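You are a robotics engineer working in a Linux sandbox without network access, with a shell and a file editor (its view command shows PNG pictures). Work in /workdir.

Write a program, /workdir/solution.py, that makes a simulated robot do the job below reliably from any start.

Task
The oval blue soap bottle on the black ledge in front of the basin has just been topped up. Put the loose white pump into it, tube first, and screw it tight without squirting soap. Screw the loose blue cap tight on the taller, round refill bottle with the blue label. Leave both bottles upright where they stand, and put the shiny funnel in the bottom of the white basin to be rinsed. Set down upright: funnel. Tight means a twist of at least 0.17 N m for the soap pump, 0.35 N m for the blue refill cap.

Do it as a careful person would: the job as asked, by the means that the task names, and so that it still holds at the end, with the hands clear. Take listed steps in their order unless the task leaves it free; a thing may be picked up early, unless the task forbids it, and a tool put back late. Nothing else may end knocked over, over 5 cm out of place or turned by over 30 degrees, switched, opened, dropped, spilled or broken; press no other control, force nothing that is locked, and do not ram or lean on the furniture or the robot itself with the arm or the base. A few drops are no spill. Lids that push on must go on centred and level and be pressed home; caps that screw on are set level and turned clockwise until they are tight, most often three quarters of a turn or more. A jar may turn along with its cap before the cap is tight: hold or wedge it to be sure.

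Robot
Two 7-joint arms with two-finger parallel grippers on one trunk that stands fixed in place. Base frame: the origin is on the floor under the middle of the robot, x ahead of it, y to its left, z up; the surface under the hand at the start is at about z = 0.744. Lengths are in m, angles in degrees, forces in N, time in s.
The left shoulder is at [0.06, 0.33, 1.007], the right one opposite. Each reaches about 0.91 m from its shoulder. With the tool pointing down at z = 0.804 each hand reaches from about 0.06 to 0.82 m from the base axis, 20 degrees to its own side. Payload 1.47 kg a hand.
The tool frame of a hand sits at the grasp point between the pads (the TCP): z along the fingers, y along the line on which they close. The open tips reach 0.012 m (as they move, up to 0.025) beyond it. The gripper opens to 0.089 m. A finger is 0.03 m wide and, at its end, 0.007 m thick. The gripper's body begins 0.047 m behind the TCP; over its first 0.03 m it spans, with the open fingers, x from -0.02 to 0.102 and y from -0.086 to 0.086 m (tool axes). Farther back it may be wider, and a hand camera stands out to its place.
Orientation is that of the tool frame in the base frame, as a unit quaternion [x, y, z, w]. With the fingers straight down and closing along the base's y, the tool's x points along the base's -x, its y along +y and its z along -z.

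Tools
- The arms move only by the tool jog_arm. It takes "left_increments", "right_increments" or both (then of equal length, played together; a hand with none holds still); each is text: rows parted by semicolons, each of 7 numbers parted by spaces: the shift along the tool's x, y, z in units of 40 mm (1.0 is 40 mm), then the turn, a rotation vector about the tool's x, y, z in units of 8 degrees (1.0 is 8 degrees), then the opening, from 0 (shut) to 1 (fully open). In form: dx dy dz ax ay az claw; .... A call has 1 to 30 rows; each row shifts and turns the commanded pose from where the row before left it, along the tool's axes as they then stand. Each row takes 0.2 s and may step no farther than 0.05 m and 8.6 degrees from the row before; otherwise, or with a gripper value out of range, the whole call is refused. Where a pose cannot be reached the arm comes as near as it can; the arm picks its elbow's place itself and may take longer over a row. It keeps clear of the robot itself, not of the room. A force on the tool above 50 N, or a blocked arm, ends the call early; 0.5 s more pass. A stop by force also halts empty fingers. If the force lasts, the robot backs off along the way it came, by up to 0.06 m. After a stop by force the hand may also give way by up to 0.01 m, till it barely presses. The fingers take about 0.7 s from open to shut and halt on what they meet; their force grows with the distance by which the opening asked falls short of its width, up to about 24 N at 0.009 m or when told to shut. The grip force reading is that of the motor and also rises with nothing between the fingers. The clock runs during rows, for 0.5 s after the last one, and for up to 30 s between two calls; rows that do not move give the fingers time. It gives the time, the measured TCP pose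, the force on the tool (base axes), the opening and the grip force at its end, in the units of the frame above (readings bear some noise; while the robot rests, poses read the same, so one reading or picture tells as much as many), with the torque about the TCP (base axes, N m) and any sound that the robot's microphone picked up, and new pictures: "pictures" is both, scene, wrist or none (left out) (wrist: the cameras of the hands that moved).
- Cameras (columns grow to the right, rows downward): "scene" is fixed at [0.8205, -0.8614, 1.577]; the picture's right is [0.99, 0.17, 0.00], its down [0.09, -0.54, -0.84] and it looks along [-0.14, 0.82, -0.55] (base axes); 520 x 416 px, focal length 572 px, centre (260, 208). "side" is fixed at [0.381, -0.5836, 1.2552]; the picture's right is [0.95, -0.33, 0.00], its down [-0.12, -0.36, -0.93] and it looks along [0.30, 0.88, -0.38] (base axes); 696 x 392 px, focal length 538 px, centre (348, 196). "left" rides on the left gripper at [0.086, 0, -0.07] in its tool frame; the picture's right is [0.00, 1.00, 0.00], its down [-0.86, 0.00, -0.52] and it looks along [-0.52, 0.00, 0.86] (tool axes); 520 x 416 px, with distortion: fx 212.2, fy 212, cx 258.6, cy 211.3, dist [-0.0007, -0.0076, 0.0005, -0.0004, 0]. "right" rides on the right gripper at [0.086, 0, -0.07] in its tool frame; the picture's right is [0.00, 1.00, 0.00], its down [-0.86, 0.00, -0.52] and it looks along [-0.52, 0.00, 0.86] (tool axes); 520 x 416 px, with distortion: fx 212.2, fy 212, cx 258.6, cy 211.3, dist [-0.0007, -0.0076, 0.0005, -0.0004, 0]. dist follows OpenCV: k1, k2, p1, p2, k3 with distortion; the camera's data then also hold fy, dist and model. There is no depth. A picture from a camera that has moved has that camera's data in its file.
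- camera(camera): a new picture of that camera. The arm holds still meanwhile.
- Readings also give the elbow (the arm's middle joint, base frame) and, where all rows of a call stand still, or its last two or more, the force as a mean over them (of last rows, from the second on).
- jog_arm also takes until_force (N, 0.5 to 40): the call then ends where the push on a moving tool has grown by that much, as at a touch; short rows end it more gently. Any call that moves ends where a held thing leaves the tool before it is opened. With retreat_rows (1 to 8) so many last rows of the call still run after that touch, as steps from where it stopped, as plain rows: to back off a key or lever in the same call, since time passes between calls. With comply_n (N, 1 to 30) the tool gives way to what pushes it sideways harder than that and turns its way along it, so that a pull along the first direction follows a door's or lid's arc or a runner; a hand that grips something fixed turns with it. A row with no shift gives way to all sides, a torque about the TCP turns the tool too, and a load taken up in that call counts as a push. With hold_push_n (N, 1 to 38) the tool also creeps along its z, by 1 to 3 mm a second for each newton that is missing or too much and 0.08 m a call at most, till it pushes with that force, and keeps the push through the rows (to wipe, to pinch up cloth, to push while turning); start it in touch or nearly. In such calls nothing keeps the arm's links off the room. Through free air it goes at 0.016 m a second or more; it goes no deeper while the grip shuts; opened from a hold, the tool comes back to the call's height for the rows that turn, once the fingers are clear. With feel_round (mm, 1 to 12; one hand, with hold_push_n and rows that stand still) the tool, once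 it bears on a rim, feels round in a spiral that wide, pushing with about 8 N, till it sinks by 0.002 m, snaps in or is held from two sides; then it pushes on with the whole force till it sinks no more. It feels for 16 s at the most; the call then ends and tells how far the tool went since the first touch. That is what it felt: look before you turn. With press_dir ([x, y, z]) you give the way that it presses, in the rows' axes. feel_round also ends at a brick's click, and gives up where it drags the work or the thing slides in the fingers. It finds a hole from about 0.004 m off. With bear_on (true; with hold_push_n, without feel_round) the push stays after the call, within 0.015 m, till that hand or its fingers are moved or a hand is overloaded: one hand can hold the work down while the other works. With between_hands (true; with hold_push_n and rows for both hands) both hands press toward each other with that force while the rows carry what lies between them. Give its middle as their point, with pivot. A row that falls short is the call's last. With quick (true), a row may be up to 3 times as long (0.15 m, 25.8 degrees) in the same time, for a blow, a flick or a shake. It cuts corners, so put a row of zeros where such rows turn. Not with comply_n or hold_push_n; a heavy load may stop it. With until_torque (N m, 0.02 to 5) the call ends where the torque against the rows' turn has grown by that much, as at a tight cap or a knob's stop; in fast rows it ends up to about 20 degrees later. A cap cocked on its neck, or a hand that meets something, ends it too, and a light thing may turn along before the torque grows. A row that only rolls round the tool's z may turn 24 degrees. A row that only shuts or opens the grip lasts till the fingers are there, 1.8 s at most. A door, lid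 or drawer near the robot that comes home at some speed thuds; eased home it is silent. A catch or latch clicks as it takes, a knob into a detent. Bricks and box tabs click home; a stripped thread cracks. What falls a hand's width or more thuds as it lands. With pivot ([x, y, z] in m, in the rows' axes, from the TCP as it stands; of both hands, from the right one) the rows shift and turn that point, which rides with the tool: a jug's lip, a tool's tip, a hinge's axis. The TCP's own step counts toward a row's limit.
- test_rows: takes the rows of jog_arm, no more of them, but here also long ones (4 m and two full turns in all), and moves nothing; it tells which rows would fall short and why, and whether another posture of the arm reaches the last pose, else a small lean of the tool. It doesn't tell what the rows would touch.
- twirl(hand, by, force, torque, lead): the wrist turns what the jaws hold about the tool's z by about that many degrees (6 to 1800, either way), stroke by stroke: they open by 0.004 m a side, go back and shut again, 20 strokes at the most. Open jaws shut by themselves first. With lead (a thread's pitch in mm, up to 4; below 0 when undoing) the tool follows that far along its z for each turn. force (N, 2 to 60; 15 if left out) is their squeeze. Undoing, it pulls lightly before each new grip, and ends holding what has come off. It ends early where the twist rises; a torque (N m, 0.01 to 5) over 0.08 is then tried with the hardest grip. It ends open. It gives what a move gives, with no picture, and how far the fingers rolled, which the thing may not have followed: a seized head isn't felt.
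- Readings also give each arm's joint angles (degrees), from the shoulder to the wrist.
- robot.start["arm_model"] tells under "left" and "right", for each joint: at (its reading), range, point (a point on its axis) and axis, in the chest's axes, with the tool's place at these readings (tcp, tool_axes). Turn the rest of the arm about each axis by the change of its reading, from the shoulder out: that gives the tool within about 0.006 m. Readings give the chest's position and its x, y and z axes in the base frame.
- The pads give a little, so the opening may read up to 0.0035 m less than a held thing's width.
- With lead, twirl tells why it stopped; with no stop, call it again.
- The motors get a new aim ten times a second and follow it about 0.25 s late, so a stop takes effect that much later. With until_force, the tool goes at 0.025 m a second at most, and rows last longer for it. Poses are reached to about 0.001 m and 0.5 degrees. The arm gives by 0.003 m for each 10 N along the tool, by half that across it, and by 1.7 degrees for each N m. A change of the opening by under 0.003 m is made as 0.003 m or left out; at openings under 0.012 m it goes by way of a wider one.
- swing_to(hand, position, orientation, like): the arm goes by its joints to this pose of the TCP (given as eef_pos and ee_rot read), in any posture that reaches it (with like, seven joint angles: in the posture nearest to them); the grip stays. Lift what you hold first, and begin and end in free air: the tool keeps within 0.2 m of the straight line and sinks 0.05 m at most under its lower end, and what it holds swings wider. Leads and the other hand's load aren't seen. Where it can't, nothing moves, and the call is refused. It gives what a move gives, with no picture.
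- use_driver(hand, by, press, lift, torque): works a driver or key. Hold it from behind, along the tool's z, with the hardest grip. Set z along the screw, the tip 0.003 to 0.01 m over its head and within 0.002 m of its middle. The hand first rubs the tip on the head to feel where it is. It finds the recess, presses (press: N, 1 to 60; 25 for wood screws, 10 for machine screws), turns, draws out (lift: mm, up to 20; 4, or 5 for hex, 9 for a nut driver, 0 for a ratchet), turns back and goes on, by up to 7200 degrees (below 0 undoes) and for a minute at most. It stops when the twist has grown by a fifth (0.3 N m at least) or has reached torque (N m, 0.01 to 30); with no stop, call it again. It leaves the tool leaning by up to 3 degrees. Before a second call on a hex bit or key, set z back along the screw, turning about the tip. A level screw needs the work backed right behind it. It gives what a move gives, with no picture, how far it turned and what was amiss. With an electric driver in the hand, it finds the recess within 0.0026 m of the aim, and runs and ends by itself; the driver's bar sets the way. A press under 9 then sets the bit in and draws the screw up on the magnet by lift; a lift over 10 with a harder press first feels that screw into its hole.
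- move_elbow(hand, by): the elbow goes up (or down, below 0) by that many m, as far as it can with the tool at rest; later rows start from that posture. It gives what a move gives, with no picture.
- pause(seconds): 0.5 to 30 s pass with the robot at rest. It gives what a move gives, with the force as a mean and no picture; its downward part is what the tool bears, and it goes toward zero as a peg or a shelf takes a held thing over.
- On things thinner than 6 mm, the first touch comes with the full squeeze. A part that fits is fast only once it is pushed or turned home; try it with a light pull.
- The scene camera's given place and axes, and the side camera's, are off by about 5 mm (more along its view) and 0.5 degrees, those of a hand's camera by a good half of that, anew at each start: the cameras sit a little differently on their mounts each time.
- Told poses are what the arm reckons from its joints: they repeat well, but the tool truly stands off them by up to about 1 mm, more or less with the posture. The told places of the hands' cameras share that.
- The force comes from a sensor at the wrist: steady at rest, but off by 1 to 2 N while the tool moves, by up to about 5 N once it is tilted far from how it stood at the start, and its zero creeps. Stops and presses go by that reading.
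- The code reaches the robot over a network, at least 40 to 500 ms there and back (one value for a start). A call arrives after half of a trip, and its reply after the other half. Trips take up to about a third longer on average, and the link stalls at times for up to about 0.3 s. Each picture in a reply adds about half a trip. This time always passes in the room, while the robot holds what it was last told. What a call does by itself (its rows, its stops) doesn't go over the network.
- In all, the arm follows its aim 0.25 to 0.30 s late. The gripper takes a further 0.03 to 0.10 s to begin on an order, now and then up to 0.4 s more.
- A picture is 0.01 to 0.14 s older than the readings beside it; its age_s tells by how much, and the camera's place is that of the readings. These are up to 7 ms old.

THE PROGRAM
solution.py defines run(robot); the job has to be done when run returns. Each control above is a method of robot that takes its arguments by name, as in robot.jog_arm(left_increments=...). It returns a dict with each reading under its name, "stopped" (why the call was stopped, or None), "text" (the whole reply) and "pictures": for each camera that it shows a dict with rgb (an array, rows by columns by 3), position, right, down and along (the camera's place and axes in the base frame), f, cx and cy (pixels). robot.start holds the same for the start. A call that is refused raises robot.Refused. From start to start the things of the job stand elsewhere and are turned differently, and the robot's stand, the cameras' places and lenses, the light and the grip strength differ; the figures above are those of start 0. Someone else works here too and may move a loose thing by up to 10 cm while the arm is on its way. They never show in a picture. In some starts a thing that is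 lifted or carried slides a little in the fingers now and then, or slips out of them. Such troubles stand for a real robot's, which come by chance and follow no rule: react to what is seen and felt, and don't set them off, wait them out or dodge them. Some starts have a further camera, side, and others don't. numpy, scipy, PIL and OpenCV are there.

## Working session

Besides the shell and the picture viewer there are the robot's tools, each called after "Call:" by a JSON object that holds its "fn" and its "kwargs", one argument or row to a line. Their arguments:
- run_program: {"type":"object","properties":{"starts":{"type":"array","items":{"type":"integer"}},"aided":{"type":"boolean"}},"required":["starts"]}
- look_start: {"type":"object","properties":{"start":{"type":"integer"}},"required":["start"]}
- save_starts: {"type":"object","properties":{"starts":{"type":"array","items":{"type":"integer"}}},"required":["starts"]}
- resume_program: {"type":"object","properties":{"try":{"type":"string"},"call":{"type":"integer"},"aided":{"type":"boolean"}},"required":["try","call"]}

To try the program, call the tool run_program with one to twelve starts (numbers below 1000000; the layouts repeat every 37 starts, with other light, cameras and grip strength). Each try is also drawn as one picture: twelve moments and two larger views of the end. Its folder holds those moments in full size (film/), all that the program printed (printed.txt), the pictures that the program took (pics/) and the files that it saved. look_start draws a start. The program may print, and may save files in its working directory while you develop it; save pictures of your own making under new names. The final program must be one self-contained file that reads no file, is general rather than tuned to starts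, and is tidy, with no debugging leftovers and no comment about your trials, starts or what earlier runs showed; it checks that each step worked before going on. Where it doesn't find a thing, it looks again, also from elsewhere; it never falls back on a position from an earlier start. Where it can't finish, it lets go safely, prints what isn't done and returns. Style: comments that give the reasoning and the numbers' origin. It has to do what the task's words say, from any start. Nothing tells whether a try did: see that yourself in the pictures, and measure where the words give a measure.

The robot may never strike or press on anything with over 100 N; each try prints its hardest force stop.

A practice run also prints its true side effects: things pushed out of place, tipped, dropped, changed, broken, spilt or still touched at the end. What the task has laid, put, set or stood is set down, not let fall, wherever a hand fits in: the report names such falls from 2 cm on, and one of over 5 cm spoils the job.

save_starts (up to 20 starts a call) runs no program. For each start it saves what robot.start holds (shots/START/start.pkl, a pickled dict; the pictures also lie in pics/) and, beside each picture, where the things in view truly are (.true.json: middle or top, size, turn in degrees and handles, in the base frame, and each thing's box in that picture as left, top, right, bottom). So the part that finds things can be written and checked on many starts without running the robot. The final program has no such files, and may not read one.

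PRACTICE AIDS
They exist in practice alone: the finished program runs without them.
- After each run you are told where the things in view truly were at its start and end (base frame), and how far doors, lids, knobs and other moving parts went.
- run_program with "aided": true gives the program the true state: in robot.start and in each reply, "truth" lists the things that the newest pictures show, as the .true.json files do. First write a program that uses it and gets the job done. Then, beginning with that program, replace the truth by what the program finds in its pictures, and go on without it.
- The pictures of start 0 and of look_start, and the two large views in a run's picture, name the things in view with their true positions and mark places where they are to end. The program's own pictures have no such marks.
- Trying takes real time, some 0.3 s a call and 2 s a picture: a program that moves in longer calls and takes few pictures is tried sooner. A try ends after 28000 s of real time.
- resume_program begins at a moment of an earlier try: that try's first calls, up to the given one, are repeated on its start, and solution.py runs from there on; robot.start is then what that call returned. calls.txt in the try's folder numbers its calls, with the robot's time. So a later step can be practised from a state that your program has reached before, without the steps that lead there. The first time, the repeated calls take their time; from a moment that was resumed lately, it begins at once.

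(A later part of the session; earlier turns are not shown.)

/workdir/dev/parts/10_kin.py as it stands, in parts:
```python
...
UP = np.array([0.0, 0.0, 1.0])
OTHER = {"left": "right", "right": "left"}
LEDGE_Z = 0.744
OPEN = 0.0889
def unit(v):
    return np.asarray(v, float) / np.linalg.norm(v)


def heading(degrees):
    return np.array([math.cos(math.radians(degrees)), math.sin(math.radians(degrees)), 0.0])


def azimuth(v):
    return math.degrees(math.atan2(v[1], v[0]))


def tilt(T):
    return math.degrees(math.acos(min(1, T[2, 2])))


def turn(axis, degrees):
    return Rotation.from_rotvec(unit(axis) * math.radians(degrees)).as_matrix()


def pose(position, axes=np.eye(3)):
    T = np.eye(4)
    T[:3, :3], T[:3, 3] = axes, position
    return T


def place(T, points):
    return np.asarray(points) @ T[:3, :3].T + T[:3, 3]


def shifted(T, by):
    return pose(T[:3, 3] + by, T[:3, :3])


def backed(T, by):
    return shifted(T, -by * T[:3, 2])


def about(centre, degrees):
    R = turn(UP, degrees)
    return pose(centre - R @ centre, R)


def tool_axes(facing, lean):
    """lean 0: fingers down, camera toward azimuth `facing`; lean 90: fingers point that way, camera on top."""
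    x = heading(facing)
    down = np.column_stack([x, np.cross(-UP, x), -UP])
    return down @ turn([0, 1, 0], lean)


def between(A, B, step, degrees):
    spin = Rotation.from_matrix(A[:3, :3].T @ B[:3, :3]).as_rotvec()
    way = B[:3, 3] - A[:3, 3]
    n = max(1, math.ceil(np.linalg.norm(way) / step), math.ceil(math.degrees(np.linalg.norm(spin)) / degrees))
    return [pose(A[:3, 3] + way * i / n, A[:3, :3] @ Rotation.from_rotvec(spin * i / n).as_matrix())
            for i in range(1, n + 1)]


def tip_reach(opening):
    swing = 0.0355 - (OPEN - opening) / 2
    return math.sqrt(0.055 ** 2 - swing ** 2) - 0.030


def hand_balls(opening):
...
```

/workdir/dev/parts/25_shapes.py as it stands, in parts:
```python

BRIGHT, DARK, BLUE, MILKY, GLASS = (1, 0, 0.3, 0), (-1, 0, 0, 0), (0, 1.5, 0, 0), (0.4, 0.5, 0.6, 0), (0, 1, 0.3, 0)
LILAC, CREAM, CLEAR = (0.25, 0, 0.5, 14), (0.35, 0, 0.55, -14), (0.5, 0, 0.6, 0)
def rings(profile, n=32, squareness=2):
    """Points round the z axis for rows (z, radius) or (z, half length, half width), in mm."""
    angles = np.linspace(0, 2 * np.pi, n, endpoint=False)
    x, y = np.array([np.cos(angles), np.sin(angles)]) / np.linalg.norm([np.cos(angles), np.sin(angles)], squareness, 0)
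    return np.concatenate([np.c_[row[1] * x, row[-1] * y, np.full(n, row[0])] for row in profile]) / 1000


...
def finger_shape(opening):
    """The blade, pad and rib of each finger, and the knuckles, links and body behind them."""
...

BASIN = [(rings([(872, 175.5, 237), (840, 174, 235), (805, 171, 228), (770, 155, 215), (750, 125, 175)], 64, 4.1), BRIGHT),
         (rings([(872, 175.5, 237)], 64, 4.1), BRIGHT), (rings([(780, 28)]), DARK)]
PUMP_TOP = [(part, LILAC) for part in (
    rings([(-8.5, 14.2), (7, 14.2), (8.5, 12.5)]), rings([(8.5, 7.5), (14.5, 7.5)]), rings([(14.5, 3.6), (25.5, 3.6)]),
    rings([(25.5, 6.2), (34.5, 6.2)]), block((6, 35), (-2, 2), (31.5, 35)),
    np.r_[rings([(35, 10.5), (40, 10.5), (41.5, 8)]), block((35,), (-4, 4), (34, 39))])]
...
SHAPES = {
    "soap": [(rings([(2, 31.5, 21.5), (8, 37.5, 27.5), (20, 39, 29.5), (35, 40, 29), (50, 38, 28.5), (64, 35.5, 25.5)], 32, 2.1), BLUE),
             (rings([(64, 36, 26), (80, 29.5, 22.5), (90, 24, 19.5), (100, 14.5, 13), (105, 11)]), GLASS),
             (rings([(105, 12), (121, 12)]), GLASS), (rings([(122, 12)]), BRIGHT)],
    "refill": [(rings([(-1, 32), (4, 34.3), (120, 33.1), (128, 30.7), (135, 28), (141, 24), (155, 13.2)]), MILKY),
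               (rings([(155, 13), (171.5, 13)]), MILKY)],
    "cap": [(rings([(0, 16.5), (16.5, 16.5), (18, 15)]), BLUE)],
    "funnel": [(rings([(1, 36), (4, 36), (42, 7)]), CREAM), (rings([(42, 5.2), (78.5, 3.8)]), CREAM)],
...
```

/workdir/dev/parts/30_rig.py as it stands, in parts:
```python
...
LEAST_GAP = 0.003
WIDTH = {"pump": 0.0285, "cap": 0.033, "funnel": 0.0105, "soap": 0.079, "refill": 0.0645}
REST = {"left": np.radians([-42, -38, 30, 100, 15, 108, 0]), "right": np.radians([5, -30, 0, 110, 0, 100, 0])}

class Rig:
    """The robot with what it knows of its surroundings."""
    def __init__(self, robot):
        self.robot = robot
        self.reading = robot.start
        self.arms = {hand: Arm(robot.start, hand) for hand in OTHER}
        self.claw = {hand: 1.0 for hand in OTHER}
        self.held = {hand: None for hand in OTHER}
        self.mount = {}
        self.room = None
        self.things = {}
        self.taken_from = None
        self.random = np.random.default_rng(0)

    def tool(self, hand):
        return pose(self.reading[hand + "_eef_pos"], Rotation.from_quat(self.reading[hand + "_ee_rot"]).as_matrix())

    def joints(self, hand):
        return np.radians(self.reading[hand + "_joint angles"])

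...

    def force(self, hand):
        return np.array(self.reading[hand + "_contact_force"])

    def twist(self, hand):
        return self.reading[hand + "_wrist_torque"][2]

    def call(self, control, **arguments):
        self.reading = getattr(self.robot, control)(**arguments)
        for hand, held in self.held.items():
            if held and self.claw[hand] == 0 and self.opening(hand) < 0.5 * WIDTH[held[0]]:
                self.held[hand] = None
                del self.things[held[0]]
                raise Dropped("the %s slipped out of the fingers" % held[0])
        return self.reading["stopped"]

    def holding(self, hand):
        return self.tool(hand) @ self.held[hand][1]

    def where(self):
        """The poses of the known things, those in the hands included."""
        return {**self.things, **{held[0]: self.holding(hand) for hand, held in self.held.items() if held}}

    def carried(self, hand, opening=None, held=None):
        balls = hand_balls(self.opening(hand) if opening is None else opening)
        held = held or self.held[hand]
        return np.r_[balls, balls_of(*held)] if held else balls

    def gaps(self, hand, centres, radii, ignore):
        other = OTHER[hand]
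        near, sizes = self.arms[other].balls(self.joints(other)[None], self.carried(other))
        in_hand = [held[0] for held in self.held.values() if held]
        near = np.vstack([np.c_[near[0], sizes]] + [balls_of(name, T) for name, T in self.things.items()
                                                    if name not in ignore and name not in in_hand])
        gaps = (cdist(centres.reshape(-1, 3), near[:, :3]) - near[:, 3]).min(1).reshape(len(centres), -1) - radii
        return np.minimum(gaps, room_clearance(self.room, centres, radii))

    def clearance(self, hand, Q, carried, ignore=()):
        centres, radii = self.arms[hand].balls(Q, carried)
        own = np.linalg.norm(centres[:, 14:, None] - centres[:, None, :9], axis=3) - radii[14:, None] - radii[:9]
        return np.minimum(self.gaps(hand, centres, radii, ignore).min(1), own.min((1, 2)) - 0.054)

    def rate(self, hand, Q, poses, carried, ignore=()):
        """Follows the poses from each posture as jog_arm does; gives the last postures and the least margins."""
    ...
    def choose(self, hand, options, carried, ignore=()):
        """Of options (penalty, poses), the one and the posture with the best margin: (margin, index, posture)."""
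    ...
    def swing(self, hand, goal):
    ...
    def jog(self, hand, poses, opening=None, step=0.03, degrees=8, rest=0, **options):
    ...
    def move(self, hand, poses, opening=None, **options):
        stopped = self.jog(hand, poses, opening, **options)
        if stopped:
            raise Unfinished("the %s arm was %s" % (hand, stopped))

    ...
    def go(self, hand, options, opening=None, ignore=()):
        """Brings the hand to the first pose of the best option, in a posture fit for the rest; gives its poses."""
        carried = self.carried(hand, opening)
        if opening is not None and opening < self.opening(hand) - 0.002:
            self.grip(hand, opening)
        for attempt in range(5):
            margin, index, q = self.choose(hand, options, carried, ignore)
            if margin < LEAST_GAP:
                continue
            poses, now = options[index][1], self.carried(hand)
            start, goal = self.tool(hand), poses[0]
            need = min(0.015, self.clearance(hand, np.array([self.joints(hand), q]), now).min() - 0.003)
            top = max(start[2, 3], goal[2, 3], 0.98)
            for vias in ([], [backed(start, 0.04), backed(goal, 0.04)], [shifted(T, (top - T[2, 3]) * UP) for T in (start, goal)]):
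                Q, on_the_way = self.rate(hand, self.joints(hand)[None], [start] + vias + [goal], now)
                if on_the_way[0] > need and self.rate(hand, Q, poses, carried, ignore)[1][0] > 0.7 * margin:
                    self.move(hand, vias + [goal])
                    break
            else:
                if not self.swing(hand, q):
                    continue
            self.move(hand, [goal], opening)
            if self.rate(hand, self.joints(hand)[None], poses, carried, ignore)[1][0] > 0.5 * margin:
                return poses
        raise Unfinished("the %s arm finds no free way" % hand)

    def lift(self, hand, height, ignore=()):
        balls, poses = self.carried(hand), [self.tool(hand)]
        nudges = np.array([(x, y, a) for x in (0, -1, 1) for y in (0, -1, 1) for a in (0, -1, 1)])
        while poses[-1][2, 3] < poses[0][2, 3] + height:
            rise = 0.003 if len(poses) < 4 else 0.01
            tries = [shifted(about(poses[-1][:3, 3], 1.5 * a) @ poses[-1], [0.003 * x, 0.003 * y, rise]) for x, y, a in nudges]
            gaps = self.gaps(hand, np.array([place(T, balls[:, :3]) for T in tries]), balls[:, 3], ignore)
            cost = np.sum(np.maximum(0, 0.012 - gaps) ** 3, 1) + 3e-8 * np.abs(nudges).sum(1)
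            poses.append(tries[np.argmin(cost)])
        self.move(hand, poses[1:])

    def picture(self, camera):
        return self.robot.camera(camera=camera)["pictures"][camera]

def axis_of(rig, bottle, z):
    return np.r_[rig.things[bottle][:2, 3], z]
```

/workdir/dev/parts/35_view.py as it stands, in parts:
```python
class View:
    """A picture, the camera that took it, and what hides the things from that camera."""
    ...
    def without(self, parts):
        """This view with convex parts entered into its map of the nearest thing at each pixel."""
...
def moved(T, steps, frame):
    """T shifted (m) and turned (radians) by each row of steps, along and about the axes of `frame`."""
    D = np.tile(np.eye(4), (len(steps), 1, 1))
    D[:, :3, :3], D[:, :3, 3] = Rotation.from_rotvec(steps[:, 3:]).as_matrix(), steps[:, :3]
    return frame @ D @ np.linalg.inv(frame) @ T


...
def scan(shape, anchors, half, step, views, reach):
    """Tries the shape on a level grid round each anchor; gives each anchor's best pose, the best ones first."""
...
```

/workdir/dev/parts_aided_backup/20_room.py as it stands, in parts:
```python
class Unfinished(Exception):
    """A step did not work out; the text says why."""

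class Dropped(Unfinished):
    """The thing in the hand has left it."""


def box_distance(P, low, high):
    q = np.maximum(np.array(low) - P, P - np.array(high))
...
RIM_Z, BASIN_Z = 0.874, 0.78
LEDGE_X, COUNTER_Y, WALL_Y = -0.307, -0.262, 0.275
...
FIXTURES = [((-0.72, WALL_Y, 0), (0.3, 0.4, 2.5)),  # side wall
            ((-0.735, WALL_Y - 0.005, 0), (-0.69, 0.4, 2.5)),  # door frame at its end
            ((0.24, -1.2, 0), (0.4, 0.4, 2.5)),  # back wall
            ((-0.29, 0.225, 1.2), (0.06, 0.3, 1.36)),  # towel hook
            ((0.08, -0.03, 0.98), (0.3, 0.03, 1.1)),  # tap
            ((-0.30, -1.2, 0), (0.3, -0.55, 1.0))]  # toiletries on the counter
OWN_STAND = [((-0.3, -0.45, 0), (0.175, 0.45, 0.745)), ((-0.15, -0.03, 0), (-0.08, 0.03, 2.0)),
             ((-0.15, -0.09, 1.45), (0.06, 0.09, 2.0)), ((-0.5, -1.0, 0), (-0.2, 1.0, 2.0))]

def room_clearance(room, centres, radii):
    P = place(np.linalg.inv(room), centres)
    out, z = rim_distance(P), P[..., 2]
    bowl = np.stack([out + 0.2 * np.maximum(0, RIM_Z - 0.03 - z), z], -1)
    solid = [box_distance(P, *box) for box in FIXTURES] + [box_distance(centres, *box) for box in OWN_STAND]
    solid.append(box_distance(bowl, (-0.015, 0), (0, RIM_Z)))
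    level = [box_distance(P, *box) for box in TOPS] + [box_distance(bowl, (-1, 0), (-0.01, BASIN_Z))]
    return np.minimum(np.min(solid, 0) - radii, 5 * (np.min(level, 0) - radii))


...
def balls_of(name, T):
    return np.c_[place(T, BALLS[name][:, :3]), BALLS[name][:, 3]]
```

```bash
cd /workdir && cp -r dev/parts dev/parts_before_wiring && python3 - <<'E'
import sys; sys.path.insert(0,'dev'); from rep import rep
rep('25_shapes.py','BRIGHT, DARK, BLUE, MILKY, GLASS = (1, 0, 0.3, 0), (-1, 0, 0, 0), (0, 1.5, 0, 0), (0.4, 0.5, 0.6, 0), (0, 1, 0.3, 0)',
 'BRIGHT, DARK, BLUE, NAVY = (1, 0, 0.3, 0), (-1, 0, 0, 0), (0, 1.5, 0, 0), (0, 1.5, 0.3, 0)\nMILKY, GLASS = (0.4, 0.5, 0.6, 0), (0, 1, 0.3, 0)')
rep('25_shapes.py','(18, 15)]), BLUE)','(18, 15)]), NAVY)')
rep('20_room.py','''def room_clearance(room, centres, radii):''','''def room_clearance(room, centres, radii, boxes=FIXTURES):''')
rep('20_room.py','for box in FIXTURES] +','for box in boxes] +')
rep('20_room.py','OWN_STAND = ','CLUTTER = [((LEDGE_X, -0.5, 0), (-0.17, WALL_Y, 0.92))]\nOWN_STAND = ')
rep('20_room.py','''class Dropped(Unfinished):
    """The thing in the hand has left it."""


''','')
rep('30_rig.py','room_clearance(self.room, centres, radii))','room_clearance(self.room, centres, radii, FIXTURES if self.things else FIXTURES + CLUTTER))')
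rep('30_rig.py','''                self.held[hand] = None
                del self.things[held[0]]
                raise Dropped(''','''                self.things[held[0]], self.held[hand] = self.holding(hand), None
                if not self.on_bottle(held[0]):
                    del self.things[held[0]]
                raise Unfinished(''')
rep('30_rig.py','''        self.taken_from = None
''','''        self.way_back = None
        self.turned = {top: 0 for top in BOTTLE}
''')
rep('30_rig.py','''    def twist(self, hand):
        return self.reading[hand + "_wrist_torque"][2]
''','''    def twist(self, hand, centre):
        """The torque on the hand about the upright through `centre`."""
        lever = self.tool(hand)[:3, 3] - centre
        return self.reading[hand + "_wrist_torque"][2] + np.cross(lever, self.reading[hand + "_contact_force"])[2]
''')
rep('30_rig.py','''    def force(self, hand):
        return np.array(self.reading[hand + "_contact_force"])

''','')
rep('30_rig.py','''    def carried(self''','''    def axis(self, bottle, z):
        return np.r_[self.things[bottle][:2, 3], z]

    def on_bottle(self, top):
        """Whether the pump or the cap is on its bottle, or so placed that it would sink onto it."""
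        if top not in self.things or BOTTLE.get(top) not in self.things:
            return False
        off = self.where()[top][:3, 3] - self.axis(BOTTLE[top], SEAT_Z[top])
        return np.linalg.norm(off[:2]) < 0.012 and abs(off[2]) < (0.1 if top == "pump" else 0.02)

    def carried(self''')
rep('30_rig.py','''

def axis_of(rig, bottle, z):
    return np.r_[rig.things[bottle][:2, 3], z]
''','')
rep('30_rig.py','''        self.move(hand, poses[1:])

    def picture''','''        return poses

    def picture''')
rep('30_rig.py','def lift(self, hand, height, ignore=()):','def way_up(self, hand, height, ignore=()):')
rep('30_rig.py','''WIDTH = {"pump": 0.0285, "cap": 0.033, "funnel": 0.0105, "soap": 0.079, "refill": 0.0645}
''','')
rep('25_shapes.py','''BASIN = [''','''BOTTLE = {"pump": "soap", "cap": "refill"}
WIDTH = {"pump": 0.0285, "cap": 0.033, "funnel": 0.0105, "soap": 0.079, "refill": 0.0645}
GRIP_Z = {"pump": -0.006, "cap": 0.002, "funnel": 0.052}
SEAT_Z = {"pump": 0.8645, "cap": 0.9055}
BASIN = [''')
rep('10_kin.py','''def between(''','''def distance(A, B):
    """How far a point near the fingers may move between two poses."""
    return np.linalg.norm(A[:3, 3] - B[:3, 3]) + 0.03 * np.abs(A - B)[:3, :3].max()


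def between(''')
E
cat > dev/parts/40_sight.py <<'E'


SPHERE = rings([(1000 * math.sin(a), 1000 * math.cos(a)) for a in np.radians(range(-75, 76, 30))], 12)
CELLS = ([(x, y, LEDGE_Z) for x in (-0.275, -0.215, -0.155) for y in np.arange(-0.47, 0.26, 0.06)]
         + [(x, y, LEDGE_Z) for x in (-0.455, -0.395, -0.335, -0.095, -0.035) for y in (-0.41, -0.35, -0.29)]
         + [(x, y, BASIN_Z) for x in (-0.09, -0.03, 0.03, 0.09) for y in np.arange(-0.15, 0.16, 0.06)])
LYING = [pose([0, 0, 0.0145], turn(UP, yaw) @ turn([0, 1, 0], 90) @ turn(UP, spin))
         for yaw in range(0, 360, 10) for spin in (76, -76)]
STANCES = {"pump": LYING, "soap": [pose([0, 0, 0], turn(UP, yaw)) for yaw in range(0, 180, 15)]}
CORES = {"pump": [(0.0145 * (SPHERE + UP), BRIGHT)]}
CLEARLY = {"soap": 0.32, "refill": 0.44, "pump": 0.5, "cap": 0.5, "funnel": 0.47}
STILL_THERE = {"soap": 0.22, "refill": 0.22, "pump": 0.45, "cap": 0.42, "funnel": 0.35}
SLIDES = {"pump": (3, 0.5, 4, 4, 3, 0.5), "cap": (3.5, 0.5, 4, 0.5, 3, 0.5), "funnel": (3.5, 0.5, 4, 0.5, 1, 0.5)}


def shows(edges, least):
    return len(edges) >= 25 and edges.mean() > least


def look(rig, hand):
    """The view of a hand's camera, less the grippers and the other arm."""
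    other = OTHER[hand]
    grippers = [place(rig.tool(side), part) for side in OTHER for parts in finger_shape(rig.opening(side)) for part in parts]
    balls = hand_balls(rig.opening(other))
    centres, radii = rig.arms[other].balls(rig.joints(other)[None], balls[balls[:, 2] < -0.06])
    return View(rig.picture(hand), rig.tool(hand) @ rig.mount[hand]).without(
        grippers + [c + r * SPHERE for c, r in zip(centres[0], radii)])


def calibrate(rig, hand):
    """Finds the camera's true place on the hand from the dark fingers in front of the white basin."""
    T, (blades, joints) = rig.tool(hand), finger_shape(rig.opening(hand))
    view = View(rig.picture(hand)).without([place(T, part) for part in joints])
    view.cover = np.where(view.cover < 9, 0, view.cover)
    seen, edges = fit([(part, DARK) for part in blades], T, (2.5, 2.5, 4, 0.3, 0.3, 0.3), [view], view.camera, (8, 4, 2, 1, 1))
    rig.mount[hand] = np.linalg.inv(seen if shows(edges, 0.5) else T) @ view.camera
    return shows(edges, 0.5)


def apart(rig, name, views):
    """The views less all known things but this one."""
    parts = [place(T, points) for other, T in rig.where().items() if other != name for points, _ in SHAPES[other]]
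    return [view.without(parts) for view in views]


def find_basin(rig, views):
    """Places the room by the basin's outline; tells whether it showed."""
    if rig.room is None:
        grid = [pose([x, y, 0]) for x in np.arange(0.55, 1.2, 0.1) for y in np.arange(-0.2, 0.6, 0.1)]
        room, edges = fit(BASIN, scan(BASIN, grid, 0.05, 0.01, views, 4)[0], (8, 8, 0, 0, 0, 1), views, reaches=(8, 4))
    else:
        room, edges = fit(BASIN, rig.room, (10, 10, 0, 0, 0, 1), views, reaches=(8, 4, 2, 1))
    if shows(edges, 0.3):
        rig.room = room
    return shows(edges, 0.3)


def free_spot(rig, name, T):
    balls = balls_of(name, T)
    others = [balls_of(other, P) for other, P in rig.where().items() if other != name]
    room = room_clearance(rig.room, balls[:, :3], np.minimum(balls[:, 3], balls[:, 2] - LEDGE_Z)).min()
    return room > -0.015 and all((cdist(balls[:, :3], near[:, :3]) - balls[:, 3:] - near[:, 3]).min() > -0.01 for near in others)


def find(rig, name, views):
    """Searches the ledge, the counter and the basin for a thing."""
    views, shape, found = apart(rig, name, views), SHAPES[name], []
    for spot in scan(CORES.get(name, shape), [rig.room @ pose(cell) for cell in CELLS], 0.03, 0.004, views, 3)[:8]:
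        T = scan(shape, [spot @ stance for stance in STANCES.get(name, [np.eye(4)])], 0.008, 0.002, views, 2)[0]
        T, edges = fit(shape, T, (4, 4, 0, 0, 0, 12 * (name in STANCES)), views)
        if shows(edges, CLEARLY[name]) and free_spot(rig, name, T):
            found.append((np.sum(edges - 0.2), T))
    if found:
        rig.things[name] = max(found, key=lambda entry: entry[0])[1]


def confirm(rig, name, views):
    """Refines the place of a thing that stands or lies about where it was; forgets it if it is seen to be gone."""
    views, shape = apart(rig, name, views), SHAPES[name]
    T = scan(shape, [rig.things[name]], 0.01, 0.002, views, 3)[0]
    T, edges = fit(shape, T, (3, 3, 0, 0, 0, 3 * (name == "pump")), views)
    if shows(edges, STILL_THERE[name]):
        rig.things[name] = T
    elif shows(edges, -1):
        del rig.things[name]
        raise Unfinished("the %s is not where it was" % name)


def check_held(rig, hand, views):
    """Measures how the held thing sits in the fingers now."""
    name, start, T = rig.held[hand][0], rig.holding(hand), rig.tool(hand)
    pads = pose(place(start, GRIP_Z[name] * UP), T[:3, :3])
    seen, edges = fit(SHAPES[name], start, SLIDES[name], apart(rig, name, views), pads, (8, 4, 2, 1)[name == "funnel":])
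    if shows(edges, 0.25):
        rig.held[hand] = (name, np.linalg.inv(T) @ seen)


def check_top(rig, top, views):
    """Measures the top on its bottle, with the nozzle's direction; forgets it if it is not there."""
    shape = PUMP_TOP if top == "pump" else SHAPES[top]
    level = pose(rig.axis(BOTTLE[top], min(rig.things[top][2, 3], SEAT_Z[top] + 0.004)))
    turns = [level @ pose([0, 0, 0], turn(UP, a)) for a in (range(0, 360, 10) if top == "pump" else [0])]
    T, edges = fit(shape, scan(shape, turns, 0.004, 0.002, views, 3)[0], (2, 2, 4, 3, 3, 5), views)
    if not shows(edges, 0.3):
        del rig.things[top]
        raise Unfinished("the %s is not on its bottle" % top)
    if tilt(T) < 8:
        T = fit(shape, pose(T[:3, 3], turn(UP, azimuth(T[:3, 0]))), (1, 1, 0, 0, 0, 2), views[:1], reaches=(2, 1))[0]
    rig.things[top] = T
E
cat > dev/parts/50_steps.py <<'E'


TIGHT = {"pump": 0.17, "cap": 0.35}
PITCH = 0.003
RISE = {"pump": 0.06, "cap": 0.03}
FACINGS = range(-180, 180, 15)
TUBE_TIP = np.array([-0.006, 0, -0.1095])


def retire(rig, hand):
    """Takes an empty hand up out of the things and back to its own side."""
    if rig.tool(hand)[2, 3] < 0.95:
        rig.move(hand, rig.way_up(hand, 0.96 - rig.tool(hand)[2, 3]))
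    if np.abs(rig.joints(hand) - REST[hand]).max() > 0.25:
        rig.swing(hand, REST[hand])


def park(rig):
    for hand in sorted(OTHER, key=lambda hand: -rig.clearance(hand, REST[hand][None], rig.carried(hand))[0]):
        retire(rig, hand)


def face_basin(rig, hand):
    """Calibrates the hand's camera against the basin; gives its view of the basin."""
    for y in (0, -0.05, 0.05):
        options = [(abs(facing) * 1e-4, [rig.room @ pose([0, y, BASIN_Z] - 0.23 * R @ unit([-0.086, 0, 0.07]), R)])
                   for facing in range(-45, 46, 15) for lean in (80, 65, 50) for R in [tool_axes(facing, lean)]]
        rig.go(hand, options, 0.05)
        if calibrate(rig, hand):
            break
    return look(rig, hand)


def overview(rig, hand, y):
    """The view of the ledge from above its front edge."""
    retire(rig, OTHER[hand])
    rig.go(hand, [(abs(facing) * 1e-4 + 0.1 * up, [rig.room @ pose([-0.36, y, 1.02 + up], tool_axes(facing, 40))])
                  for facing in (0, -20, 20, -40, 40) for up in (0, 0.05)])
    return look(rig, hand)


def locate(rig, names):
    """Searches, from one pair of places after the other, until these things are known."""
    for left, right in ((0.06, -0.13), (0.14, -0.03), (-0.05, -0.28)):
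        if all(name in rig.things for name in names):
            return
        park(rig)
        views = [overview(rig, "left", left), overview(rig, "right", right)]
        for name in ("soap", "refill", "funnel", "pump", "cap"):
            if name not in rig.things:
                find(rig, name, views)
    for name in names:
        if name not in rig.things:
            raise Unfinished("the %s is nowhere to be seen" % name)


def survey(rig):
    """Finds the basin, which places the whole room, and calibrates the hands' cameras."""
    if rig.room is None and not find_basin(rig, [View(picture) for picture in rig.robot.start["pictures"].values()]):
        for hand in OTHER:
            rig.move(hand, [pose(rig.tool(hand)[:3, 3], turn([0, 1, 0], -20) @ rig.tool(hand)[:3, :3])])
        if not find_basin(rig, [View(rig.picture(camera)) for camera in rig.robot.start["pictures"]]):
            raise Unfinished("the basin is nowhere to be seen")
    views = []
    for hand in OTHER:
        park(rig)
        views.append(face_basin(rig, hand))
    if not find_basin(rig, views):
        raise Unfinished("the basin is not where it seemed to be")


def collar_grips(P):
    """Ways to pinch the lying pump's collar: (penalty, tool pose)."""
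    x = unit(P[:3, 2] * [1, 1, 0])
    grips = []
    for roll in (0, 10, -10, 15, -15, 20, -20, 25, -25):
        for lean in (0, -5, 5, -10, 10):
            R = turn(x, roll) @ tool_axes(azimuth(x), lean)
            corners = np.array([(a, b, 0) for a in (-0.015, 0.015) for b in (-0.025, 0.025)]) @ R.T
            depth = min(0.011, (0.0138 + corners[:, 2].min()) / -R[2, 2])
            if depth > 0.003:
                grips.append((1.2 * (0.011 - depth), pose(P[:3, 3] + 0.005 * x + (depth - tip_reach(0.032)) * R[:, 2], R)))
    return grips


def side_grip(foot, facing, lean, width):
    """A pinch on something round and upright, with the fingers' lowest corner level with `foot`."""
    R = tool_axes(facing, lean)
    return pose(foot + 0.015 * (lean - 45) / 45 * heading(facing) + R @ [0.015, 0, -tip_reach(width)], R)


def round_grips(rig, hand, name, goals, use, ignore=()):
    """Ways to pinch a round thing, as a function of its pose; each lean is rated by the room it leaves at the goals."""
    def grips(foot, lean):
        return [side_grip(foot + GRIP_Z[name] * UP, facing, lean, WIDTH[name]) for facing in FACINGS]

    room = {lean: rig.choose(hand, [(0, use(G)) for goal in goals for G in grips(goal, lean)],
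                             hand_balls(WIDTH[name] + 0.012), ignore)[0] for lean in (0, 20, 35, 50, 60, 70)}
    return lambda T: [(0.02 - room[lean] + lean * 1e-4, G) for lean in room if room[lean] > 0.006 for G in grips(T[:3, 3], lean)]


def pinch(rig, hand, name):
    """Shuts the fingers; if they meet a round thing's width, notes it as held, centred and squared by the flat pads."""
    if abs(rig.grip(hand, 0) - WIDTH[name]) > 0.003:
        return False
    D = np.linalg.inv(rig.tool(hand)) @ rig.things[name]
    square = Rotation.align_vectors([D[:3, 2] * (1, 0, 1)], [D[:3, 2]])[0].as_matrix()
    rig.held[hand] = (name, pose(D[:3, 3] * (1, 0, 1), square @ D[:3, :3]))
    return True


def release(rig, hand, opening, back):
    if rig.held[hand]:
        rig.things[rig.held[hand][0]] = rig.holding(hand)
    rig.held[hand] = None
    rig.grip(hand, opening)
    if back:
        rig.move(hand, [backed(rig.tool(hand), back)])


def take(rig, hand, name, grips, opening, lift):
    """Picks a thing up, looking at it twice more on the way down in case it has been moved."""
    for attempt in range(4):
        planned = rig.things[name]
        options = [(penalty, [before, G, before, shifted(before, (lift - 0.03) * UP)]) for penalty, G in grips(planned)
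                   for before in (backed(G, 0.06), shifted(backed(G, 0.03), 0.05 * UP))]
        before, G = rig.go(hand, options, opening, [name])[:2]
        for approach in (pose(0.3 * before[:3, 3] + 0.7 * G[:3, 3], G[:3, :3]), G):
            confirm(rig, name, [look(rig, hand)])
            change = rig.things[name] @ np.linalg.inv(planned)
            if distance(change @ G, G) > 0.012 or rig.jog(hand, [change @ approach], step=0.005, until_force=5):
                break
        else:
            if pinch(rig, hand, name):
                way = rig.way_up(hand, lift)
                rig.way_back = [T @ rig.held[hand][1] for T in way[::-1]]
                rig.move(hand, way)
                return
        rig.grip(hand, opening)
        rig.move(hand, [before])
    raise Unfinished("the %s could not be gripped" % name)


def upright(rig, hand, centre, facing=None):
    """The tool pose at which the held thing stands upright with its origin at `centre`."""
    T, R = rig.tool(hand), rig.held[hand][1][:3, :3]
    level = Rotation.align_vectors([UP], [T[:3, :3] @ R[:, 2]])[0].as_matrix() @ T[:3, :3]
    if facing is not None:
        level = turn(UP, facing - 90 - azimuth(level[:, 1])) @ level
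    return pose(centre - level @ rig.held[hand][1][:3, 3], level)


def feel_way(rig, hand, T):
    """Moves slowly and stops at a light touch; tells whether there was one."""
    return bool(rig.jog(hand, [T], step=0.004, until_force=3))


def thread_tube(rig, hand):
    """Feeds the held pump's tube into the soap bottle, until the collar is just above the neck."""
    def measure():
        views = [look(rig, hand)]
        check_held(rig, hand, views)
        confirm(rig, "soap", views)

    above = SEAT_Z["pump"] + 0.1265
    options = [(abs(facing - 10) * 1e-4, [upright(rig, hand, rig.axis("soap", z), facing) for z in (above, SEAT_Z["pump"])])
               for facing in range(-10, 70, 10)]
    rig.go(hand, options, ignore=["soap"])
    for attempt in range(8):
        measure()
        T = upright(rig, hand, rig.axis("soap", above - 0.008))
        T = shifted(T, (rig.axis("soap", 0) - place(T @ rig.held[hand][1], TUBE_TIP)) * [1, 1, 0])
        if distance(T, rig.tool(hand)) > 0.003:
            rig.move(hand, [T], step=0.015)
        elif not feel_way(rig, hand, shifted(T, -0.025 * UP)):
            break
        else:
            rig.move(hand, [shifted(T, 0.008 * UP)], step=0.015)
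    else:
        raise Unfinished("the tube does not go into the bottle")
    for z in (0.056, 0.022):
        measure()
        if feel_way(rig, hand, upright(rig, hand, rig.axis("soap", SEAT_Z["pump"] + z))):
            raise Unfinished("the pump catches in the neck")


def seat(rig, hand, top, cameras):
    """Sets the held top level over the neck and lowers it until the thread bears it."""
    def height():
        return rig.holding(hand)[2, 3] - SEAT_Z[top]

    bottle = BOTTLE[top]
    for spiral in (4, 4, 6, 8):
        for attempt in range(3):
            check_held(rig, hand, [look(rig, camera) for camera in cameras])
            T = upright(rig, hand, rig.axis(bottle, SEAT_Z[top] + 0.015))
            near = distance(T, rig.tool(hand)) < 0.003
            feel_way(rig, hand, T)
            if near:
                break
        rig.jog(hand, [shifted(T, -0.019 * UP)], step=0.0015, until_force=3)
        if height() > 0.003:
            rig.jog(hand, [], rest=2, hold_push_n=8, feel_round=spiral, press_dir=list(-rig.tool(hand)[2, :3]))
        check_held(rig, hand, [look(rig, camera) for camera in cameras])
        if height() < 0.003:
            rig.things[bottle] = pose([*rig.holding(hand)[:2, 3], LEDGE_Z], rig.things[bottle][:3, :3])
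            rig.turned[top] = 0
            return
        rig.move(hand, [shifted(rig.tool(hand), (0.015 - height()) * UP)])
    raise Unfinished("the %s does not go over the neck" % top)


def hold(rig, hand, top):
    """Grips this top's bottle from the side, so that it can't turn along."""
    bottle = BOTTLE[top]
    for attempt in range(4):
        planned = rig.things[bottle]
        if bottle == "soap":
            square = (azimuth(planned[:3, 1]) + 90) % 180 - 90
            ways = [(abs(skew) * 8e-4 + (z - 0.783) * 0.3, square + skew, z) for skew in (0, 5, -5) for z in (0.783, 0.792)]
        else:
            ways = [(abs(facing - 60) * 1e-4, facing, 0.83) for facing in range(0, 100, 15)]
        options = [(penalty + (90 - lean) * 5e-4, [backed(G, 0.065), backed(G, 0.005)]) for penalty, facing, z in ways
                   for lean in (90, 83) for G in [pose(rig.axis(bottle, z), tool_axes(facing, lean))]]
        before, G = rig.go(hand, options, OPEN, [bottle, top] if rig.on_bottle(top) else [bottle])
        confirm(rig, bottle, [look(rig, hand)])
        change = rig.things[bottle] @ np.linalg.inv(planned)
        if distance(change @ G, G) > 0.012:
            continue
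        if (not rig.jog(hand, [change @ before, change @ G], step=0.005, until_force=5)
                and abs(rig.grip(hand, 0) - WIDTH[bottle]) < 0.005):
            T = rig.tool(hand)
            rig.things[bottle] = shifted(rig.things[bottle], T[:3, 1] * [1, 1, 0] * (T[:3, 1] @ (T[:3, 3] - rig.axis(bottle, T[2, 3]))))
            return
        release(rig, hand, OPEN, 0.06)
    raise Unfinished("the %s bottle could not be held" % bottle)


def strokes(G, centre, degrees, rise):
    return [shifted(G, rise * UP), G] + [about(centre, -a) @ G for a in np.linspace(0, degrees, 1 + math.ceil(degrees / 20))[1:]]


def regrip(rig, hand, top):
    """Takes the top that sits on its bottle from above, in a posture that leaves room to turn it."""
    bottle, opening = BOTTLE[top], WIDTH[top] + 0.01
    for attempt in range(4):
        nozzle, centre = rig.things[top][:3, 0], rig.axis(bottle, min(rig.things[top][2, 3], SEAT_Z[top] + 0.008))
        if top == "pump":
            ways = [(azimuth(nozzle) + a, 0) for a in (0, 180)]
        else:
            ways = [(facing, lean) for facing in range(-180, 180, 20) for lean in (0, 20, 35)]
        options = [((180 - degrees) * 5e-5 + lean * 1e-4,
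                    strokes(side_grip(centre + GRIP_Z[top] * UP, facing, lean, WIDTH[top]), centre, degrees, RISE[top]))
                   for facing, lean in ways for degrees in (180, 100, 60)]
        before, G = rig.go(hand, options, opening, [top, bottle])[:2]
        check_top(rig, top, [look(rig, hand), look(rig, OTHER[hand])])
        if top == "pump" and abs(rig.things[top][:3, 0] @ G[:3, 1]) > math.sin(math.radians(10)):
            continue
        shift = rig.things[top][:3, 3] - centre
        if not rig.jog(hand, [shifted(before, shift), shifted(G, shift)], step=0.005, until_force=3) and pinch(rig, hand, top):
            return
        rig.grip(hand, opening)
        rig.move(hand, [shifted(before, shift)])
    raise Unfinished("the %s could not be gripped on its bottle" % top)


def free_turn(rig, hand, centre, opening, ignore):
    """How many degrees the hand can turn clockwise about the upright through `centre`."""
    Q, T, carried = rig.joints(hand)[None], rig.tool(hand), hand_balls(opening)
    for degrees in range(0, 300, 10):
        Q, margin = rig.rate(hand, Q, [about(centre, -degrees - 10) @ T], carried, ignore)
        if margin[0] < LEAST_GAP - 0.001:
            return degrees
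    return 300


def stroke(rig, hand, top, centre, limit):
    """Turns the gripped top clockwise by up to `limit` degrees; gives the degrees turned and the twist it bears."""
    start, zero, turned, twists = rig.tool(hand), rig.twist(hand, centre), 0, []
    while turned < limit - 2:
        snug = len(twists) > 0 and (len(twists) < 3 or max(twists[-3:]) > 0.08)
        if not snug:
            twists = []
        end = min(limit, turned + (3 if snug else 120))
        poses = [shifted(about(centre, -a) @ start, -PITCH * a / 360 * UP) for a in [*np.arange(turned, end, 5)[1:], end]]
        before = azimuth(rig.tool(hand)[:3, 1])
        stopped = rig.jog(hand, poses, rest=2, **({} if snug else {"until_torque": 0.12}))
        turned += (before - azimuth(rig.tool(hand)[:3, 1]) + 90) % 360 - 90
        twist = rig.twist(hand, centre) - zero
        if snug or stopped or twist > 0.1:
            twists.append(twist)
        if len(twists) > 1 and min(twists[-2:]) > 1.35 * TIGHT[top] or len(twists) > 18:
            break
    return turned, np.median(twists[-3:]) if twists else 0.0


def screw(rig, hand, top):
    """Turns the top stroke by stroke until it is tight."""
    opening = WIDTH[top] + 0.01
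    for attempt in range(14):
        if not rig.held[hand]:
            regrip(rig, hand, top)
        if rig.holding(hand)[2, 3] > SEAT_Z[top] + 0.003:
            seat(rig, hand, top, list(OTHER))
        centre = rig.holding(hand)[:3, 3]
        turned, twist = stroke(rig, hand, top, centre, free_turn(rig, hand, centre, opening, [top, BOTTLE[top]]))
        rig.turned[top] += turned
        release(rig, hand, opening, 0)
        rig.move(hand, [shifted(rig.tool(hand), RISE[top] * UP)])
        if twist > 1.15 * TIGHT[top]:
            if rig.turned[top] < 270:
                raise Unfinished("the %s is cocked on its neck" % top)
            return
    raise Unfinished("the %s does not get tight" % top)


def close_soap(rig):
    locate(rig, ["soap", "pump"])
    retire(rig, "left")
    if not rig.on_bottle("pump"):
        take(rig, "right", "pump", collar_grips, 0.037, 0.14)
        thread_tube(rig, "right")
        seat(rig, "right", "pump", ["right"])
        release(rig, "right", 0.045, 0.06)
    hold(rig, "right", "pump")
    screw(rig, "left", "pump")
    release(rig, "right", OPEN, 0.07)


def close_refill(rig):
    hand, ignore = "left", ["cap", "refill"]
    locate(rig, ignore)
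    hold(rig, "right", "cap")
    if not rig.on_bottle("cap"):
        centre = rig.axis("refill", SEAT_Z["cap"])
        take(rig, hand, "cap", round_grips(rig, hand, "cap", [centre], lambda G: strokes(G, centre, 60, 0.04), ignore), 0.045, 0.04)
        rig.go(hand, [((180 - degrees) * 5e-5, strokes(upright(rig, hand, centre, facing), centre, degrees, 0.04))
                      for facing in FACINGS for degrees in (180, 100, 60)], ignore=ignore)
        feel_way(rig, hand, shifted(rig.tool(hand), -0.02 * UP))
        seat(rig, hand, "cap", list(OTHER))
    screw(rig, hand, "cap")
    release(rig, "right", OPEN, 0.07)


def rinse_funnel(rig):
    hand = "left"
    locate(rig, ["funnel"])
    spots = [place(rig.room, [x, y, BASIN_Z]) for x in (-0.03, 0.01) for y in (0.073, -0.073)]
    take(rig, hand, "funnel", round_grips(rig, hand, "funnel", spots, lambda G: [shifted(G, 0.1 * UP), G, backed(G, 0.05)]), 0.024, 0.15)
    options = [(0, [shifted(G, 0.1 * UP), shifted(G, 0.004 * UP)]) for spot in spots for facing in FACINGS for G in [upright(rig, hand, spot, facing)]]
    G = rig.go(hand, options)[1]
    rig.move(hand, [shifted(G, 0.02 * UP)], step=0.015)
    rig.jog(hand, [shifted(G, -0.018 * UP)], step=0.0015, until_force=2.5)
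    check_held(rig, hand, [look(rig, hand)])
    release(rig, hand, 0.04, 0.06)
    rig.things["funnel"] = pose([*rig.things["funnel"][:2, 3], BASIN_Z])
    confirm(rig, "funnel", [look(rig, hand)])


def let_go(rig):
    """Leaves a held top on its bottle, puts anything else back the way it was taken, and frees the bottle last."""
    for hand in sorted(OTHER, key=lambda hand: not rig.held[hand]):
        if rig.held[hand]:
            name, grip = rig.held[hand]
            if rig.on_bottle(name):
                feel_way(rig, hand, upright(rig, hand, rig.axis(BOTTLE[name], SEAT_Z[name])))
            else:
                way = [T @ np.linalg.inv(grip) for T in rig.way_back]
                rig.move(hand, rig.way_up(hand, 0.02))
                rig.go(hand, [(0, way[:-3])], ignore=["soap", "refill"])
                rig.jog(hand, way + [shifted(way[-1], -0.008 * UP)], step=0.004, until_force=3)
        if rig.claw[hand] == 0:
            release(rig, hand, min(OPEN, max(0.04, rig.opening(hand) + 0.015)), 0.06)
E
cat > dev/parts/60_run.py <<'E'


def persist(rig, step):
    """Tries a step up to five times, letting go in between; gives the last trouble, or None once it has worked."""
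    troubles = (Unfinished, rig.robot.Refused)
    for attempt in range(5):
        try:
            return step(rig)
        except troubles as trouble:
            why = str(trouble)
        try:
            let_go(rig)
        except troubles:
            pass
    return why


def run(robot):
    rig = Rig(robot)
    why = persist(rig, survey)
    if why:
        print("Not done: the whole job, since %s." % why)
        return
    for step, aim in ((close_soap, "screwing the pump into the soap bottle"), (close_refill, "capping the refill bottle"),
                      (rinse_funnel, "putting the funnel into the basin"), (park, "taking the hands away")):
        why = persist(rig, step)
        if why:
            print("Not done: %s, since %s." % (aim, why))
E
cat > dev/devtail.py <<'E'


# ---- dev helpers
import pickle, time, builtins, functools
np.set_printoptions(precision=4, suppress=True, linewidth=200)
LOG = []
_LOGF = open("log.txt", "w")
def print(*a):
    builtins.print(*a, file=_LOGF); _LOGF.flush()
    if str(a[0]).startswith(("!!", "Not done")): builtins.print(" ".join(map(str, a))[:150])
TRUE = {}; FRESH = set(); RIG = []
NAMES=dict(soap='blue soap bottle',refill='soap refill bottle',funnel='funnel',cap='blue refill cap',pump='soap pump')
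def note_truth(r):
    if r.get("truth") is not None and r.get("pictures"): FRESH.clear()
    for t in r.get("truth") or []: TRUE[t["name"]] = t; FRESH.add(t["name"])
def true_at(name):
    if NAMES[name] not in FRESH: return None
    t=TRUE[NAMES[name]]; c=np.array(t['centre'])
    if name=='pump': return c-0.0475*unit(TRUE['soap pump head']['axis']) if 'soap pump head' in FRESH else None
    c=c-dict(soap=.061,refill=.086,funnel=.039,cap=.009)[name]*UP
    return c-0.0065*heading(t['yaw']) if name=='funnel' else c
def err(name, T):
    c=true_at(name)
    return '' if c is None else 'ERR %s tilt %s' % (np.round((T[:3,3]-c)*1000,1), TRUE[NAMES[name]].get('tilt'))
_call = Rig.call
def call(self, control, **a):
    self.n = getattr(self, "n", 0) + 1
    h = a.get("hand") or ("left" if "left_increments" in a else "right")
    try: s = _call(self, control, **a)
    except self.robot.Refused as e: print("#%d refused" % self.n, control, h, str(e)[:200]); raise
    except Unfinished: print("#%d" % self.n, control, h, self.reading["text"][-400:]); raise
    r = self.reading; note_truth(r)
    extra = {k: v for k, v in a.items() if k not in ("hand", "left_increments", "right_increments", "position", "orientation", "like", "pictures", "press_dir")}
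    print("#%d %.1f %s %s" % (self.n, r["t"], control, h), extra or "", r[h + "_eef_pos"], "q", [round(v) for v in r[h + "_joint angles"]],
          "dq %.0f" % np.abs(np.array(a["like"]) - r[h + "_joint angles"]).max() if "like" in a else "",
          "F", r[h + "_contact_force"], "M", r[h + "_wrist_torque"], "w", r[h + "_gripper_width"], r[h + "_grip_force"], s or "",
          [l for l in r["text"].split("\n") if not l.startswith(("t:", "left_", "right_", "chest", "left joints", "right joints", "stopped in", "stops so"))] or "")
    return s
Rig.call = call
def snap(self, cam, tag=""):
    r = self.robot.camera(camera=cam); note_truth(r); self.n = getattr(self, "n", 0) + 1
    LOG.append(dict(n=self.n, tag=tag, cam=cam, pic=r["pictures"][cam], read={k: v for k, v in self.reading.items() if k not in ("pictures", "truth")}, truth=r.get("truth"),
                    things=dict(self.things), room=self.room, held=dict(self.held), mounts=dict(self.mount), claw=dict(self.claw), turned=dict(self.turned), way_back=self.way_back))
    print("#%d snap" % self.n, cam, tag)
    return r["pictures"][cam]
Rig.picture = snap
LAST = []
_shows = shows
def shows(edges, least):
    if least > 0: LAST.append("%.2f/%d" % (edges.mean() if len(edges) else 0, len(edges)))
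    return _shows(edges, least)
def traced(f, name_of):
    def g(rig, *a):
        name = name_of(rig, *a); old = rig.where().get(name); LAST.clear()
        try: return f(rig, *a)
        finally:
            T = rig.where().get(name)
            print("   " + f.__name__, name, " ".join(LAST), "" if T is None else "%s az %.0f tilt %.1f" % (T[:3, 3], azimuth(T[:3, 0]), tilt(T)),
                  "" if T is None or old is None else "d %s" % np.round((T - old)[:3, 3] * 1000, 1), "" if T is None else err(name, T), rig.room[:2, 3] if name == 'basin' and rig.room is not None else "")
    return g
find, confirm, check_top = (traced(f, lambda rig, name, *a: name) for f in (find, confirm, check_top))
check_held = traced(check_held, lambda rig, hand, *a: rig.held[hand][0])
find_basin = traced(find_basin, lambda *a: 'basin'); calibrate = traced(calibrate, lambda rig, hand: hand)
def announced(f):
    def g(rig, *a):
        print("==", f.__name__, *[x for x in a if isinstance(x, str)], "cpu %.0f" % time.process_time())
        try: r = f(rig, *a)
        except (Unfinished, rig.robot.Refused) as e:
            if f.__name__ in ("survey", "close_soap", "close_refill", "rinse_funnel", "let_go"):
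                print("!! #%d" % rig.n, f.__name__, e); rig.picture('scene')
            raise
        if f.__name__ == "stroke": print("stroke", r[0], rig.turned[a[1]] + r[0], round(r[1], 2))
        return r
    return g
for _n in "survey close_soap close_refill rinse_funnel let_go take thread_tube seat hold regrip stroke".split(): globals()[_n] = announced(globals()[_n])
_run = run
def run(robot):
    note_truth(robot.start)
    try: _run(robot)
    finally: print('cpu', time.process_time()); pickle.dump(LOG, open("log.pkl", "wb"))
E
cat > dev/exp.sh <<'E'
#!/bin/bash
# dev build: parts + logging tail (+ optional experiment file)
cd /workdir; cat dev/parts/[0-8]*.py dev/devtail.py "$@" > solution.py; python3 -m py_compile solution.py
E
dev/exp.sh; python3 -m pyflakes solution.py 2>&1 | head
```

```text
python3.13: No module named pyflakes
```

Call:
{"fn": "run_program", "kwargs": {
  "starts": [9,2],
  "aided": true
}}

```text
start 9: the program ran to its end; ended at 544 s after 319 calls; force stops 0; side effects: none; picture: runs/026_start9/film.png
truly, at the start (base frame, m): blue soap bottle middle [0.516, 0.207, 0.805], turned -96.0 degrees; soap refill bottle middle [0.539, 0.0, 0.83], turned 14.0 degrees; funnel middle [0.498, 0.404, 0.783], turned 177.0 degrees; basin top [0.766, 0.22, 0.78], turned -90.0 degrees; blue refill cap middle [0.5, 0.29, 0.753], turned -90.0 degrees; soap pump head middle [0.504, 0.089, 0.755], slid to -0.0 (shut 0.0, open 0.011); soap pump middle [0.538, 0.165, 0.758], turned -19.0 degrees
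truly, at the end (base frame, m): blue soap bottle middle [0.518, 0.209, 0.805], turned -95.0 degrees; soap refill bottle middle [0.538, 0.001, 0.83], turned 15.0 degrees; funnel middle [0.745, 0.295, 0.82], turned 11.0 degrees; basin top [0.766, 0.22, 0.78], turned -90.0 degrees; spare pump head middle [0.521, -0.401, 0.895], slid to -0.0 (shut 0.0, open 0.011); soap pump head middle [0.513, 0.216, 0.895], slid to -0.0 (shut 0.0, open 0.011); spare pump middle [0.53, -0.4, 0.813], turned -82.0 degrees; soap pump middle [0.518, 0.209, 0.813], turned -147.0 degrees; clear spare bottle middle [0.53, -0.4, 0.805], turned -82.0 degrees; blue refill cap middle [0.538, 0.001, 0.91], turned -98.0 degrees
truly, parts that move: soap pump head slides from 0 (shut) to 11 (open) mm: -0 at the start, -0 to -0 on the way, -0 at the end; spare pump head slides from 0 (shut) to 11 (open) mm: -0 at the start, -0 to -0 on the way, -0 at the end; tap knob turns from 0 (shut) to 90 (open) degrees: 0 at the start, 0 to 0 on the way, 0 at the end
!! #92 close_soap the pump does not go over the neck
!! #148 close_soap the pump could not be gripped on its bottle
!! #179 close_soap the pump could not be gripped on its bottle

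start 2: the program ran to its end; ended at 453 s after 268 calls; force stops 0; side effects: none; picture: runs/026_start2/film.png
truly, at the start (base frame, m): blue soap bottle middle [0.616, 0.207, 0.805], turned -96.0 degrees; soap refill bottle middle [0.635, 0.039, 0.83], turned 126.0 degrees; funnel middle [0.601, 0.409, 0.783], turned -22.0 degrees; basin top [0.866, 0.22, 0.78], turned -90.0 degrees; blue refill cap middle [0.6, 0.29, 0.753], turned -90.0 degrees; soap pump head middle [0.604, 0.089, 0.755], slid to -0.0 (shut 0.0, open 0.011); soap pump middle [0.638, 0.165, 0.758], turned -19.0 degrees
truly, at the end (base frame, m): blue soap bottle middle [0.612, 0.206, 0.805], turned -99.0 degrees; soap refill bottle middle [0.635, 0.039, 0.83], turned 126.0 degrees; funnel middle [0.834, 0.289, 0.821], turned -161.0 degrees; basin top [0.866, 0.22, 0.78], turned -90.0 degrees; soap pump head middle [0.608, 0.213, 0.895], slid to -0.0 (shut 0.0, open 0.011)
truly, parts that move: soap pump head slides from 0 (shut) to 11 (open) mm: -0 at the start, -0 to -0 on the way, -0 at the end; spare pump head slides from 0 (shut) to 11 (open) mm: -0 at the start, -0 to -0 on the way, -0 at the end; tap knob turns from 0 (shut) to 90 (open) degrees: 0 at the start, 0 to 0 on the way, 0 at the end
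!! #118 close_soap the pump could not be gripped on its bottle
```

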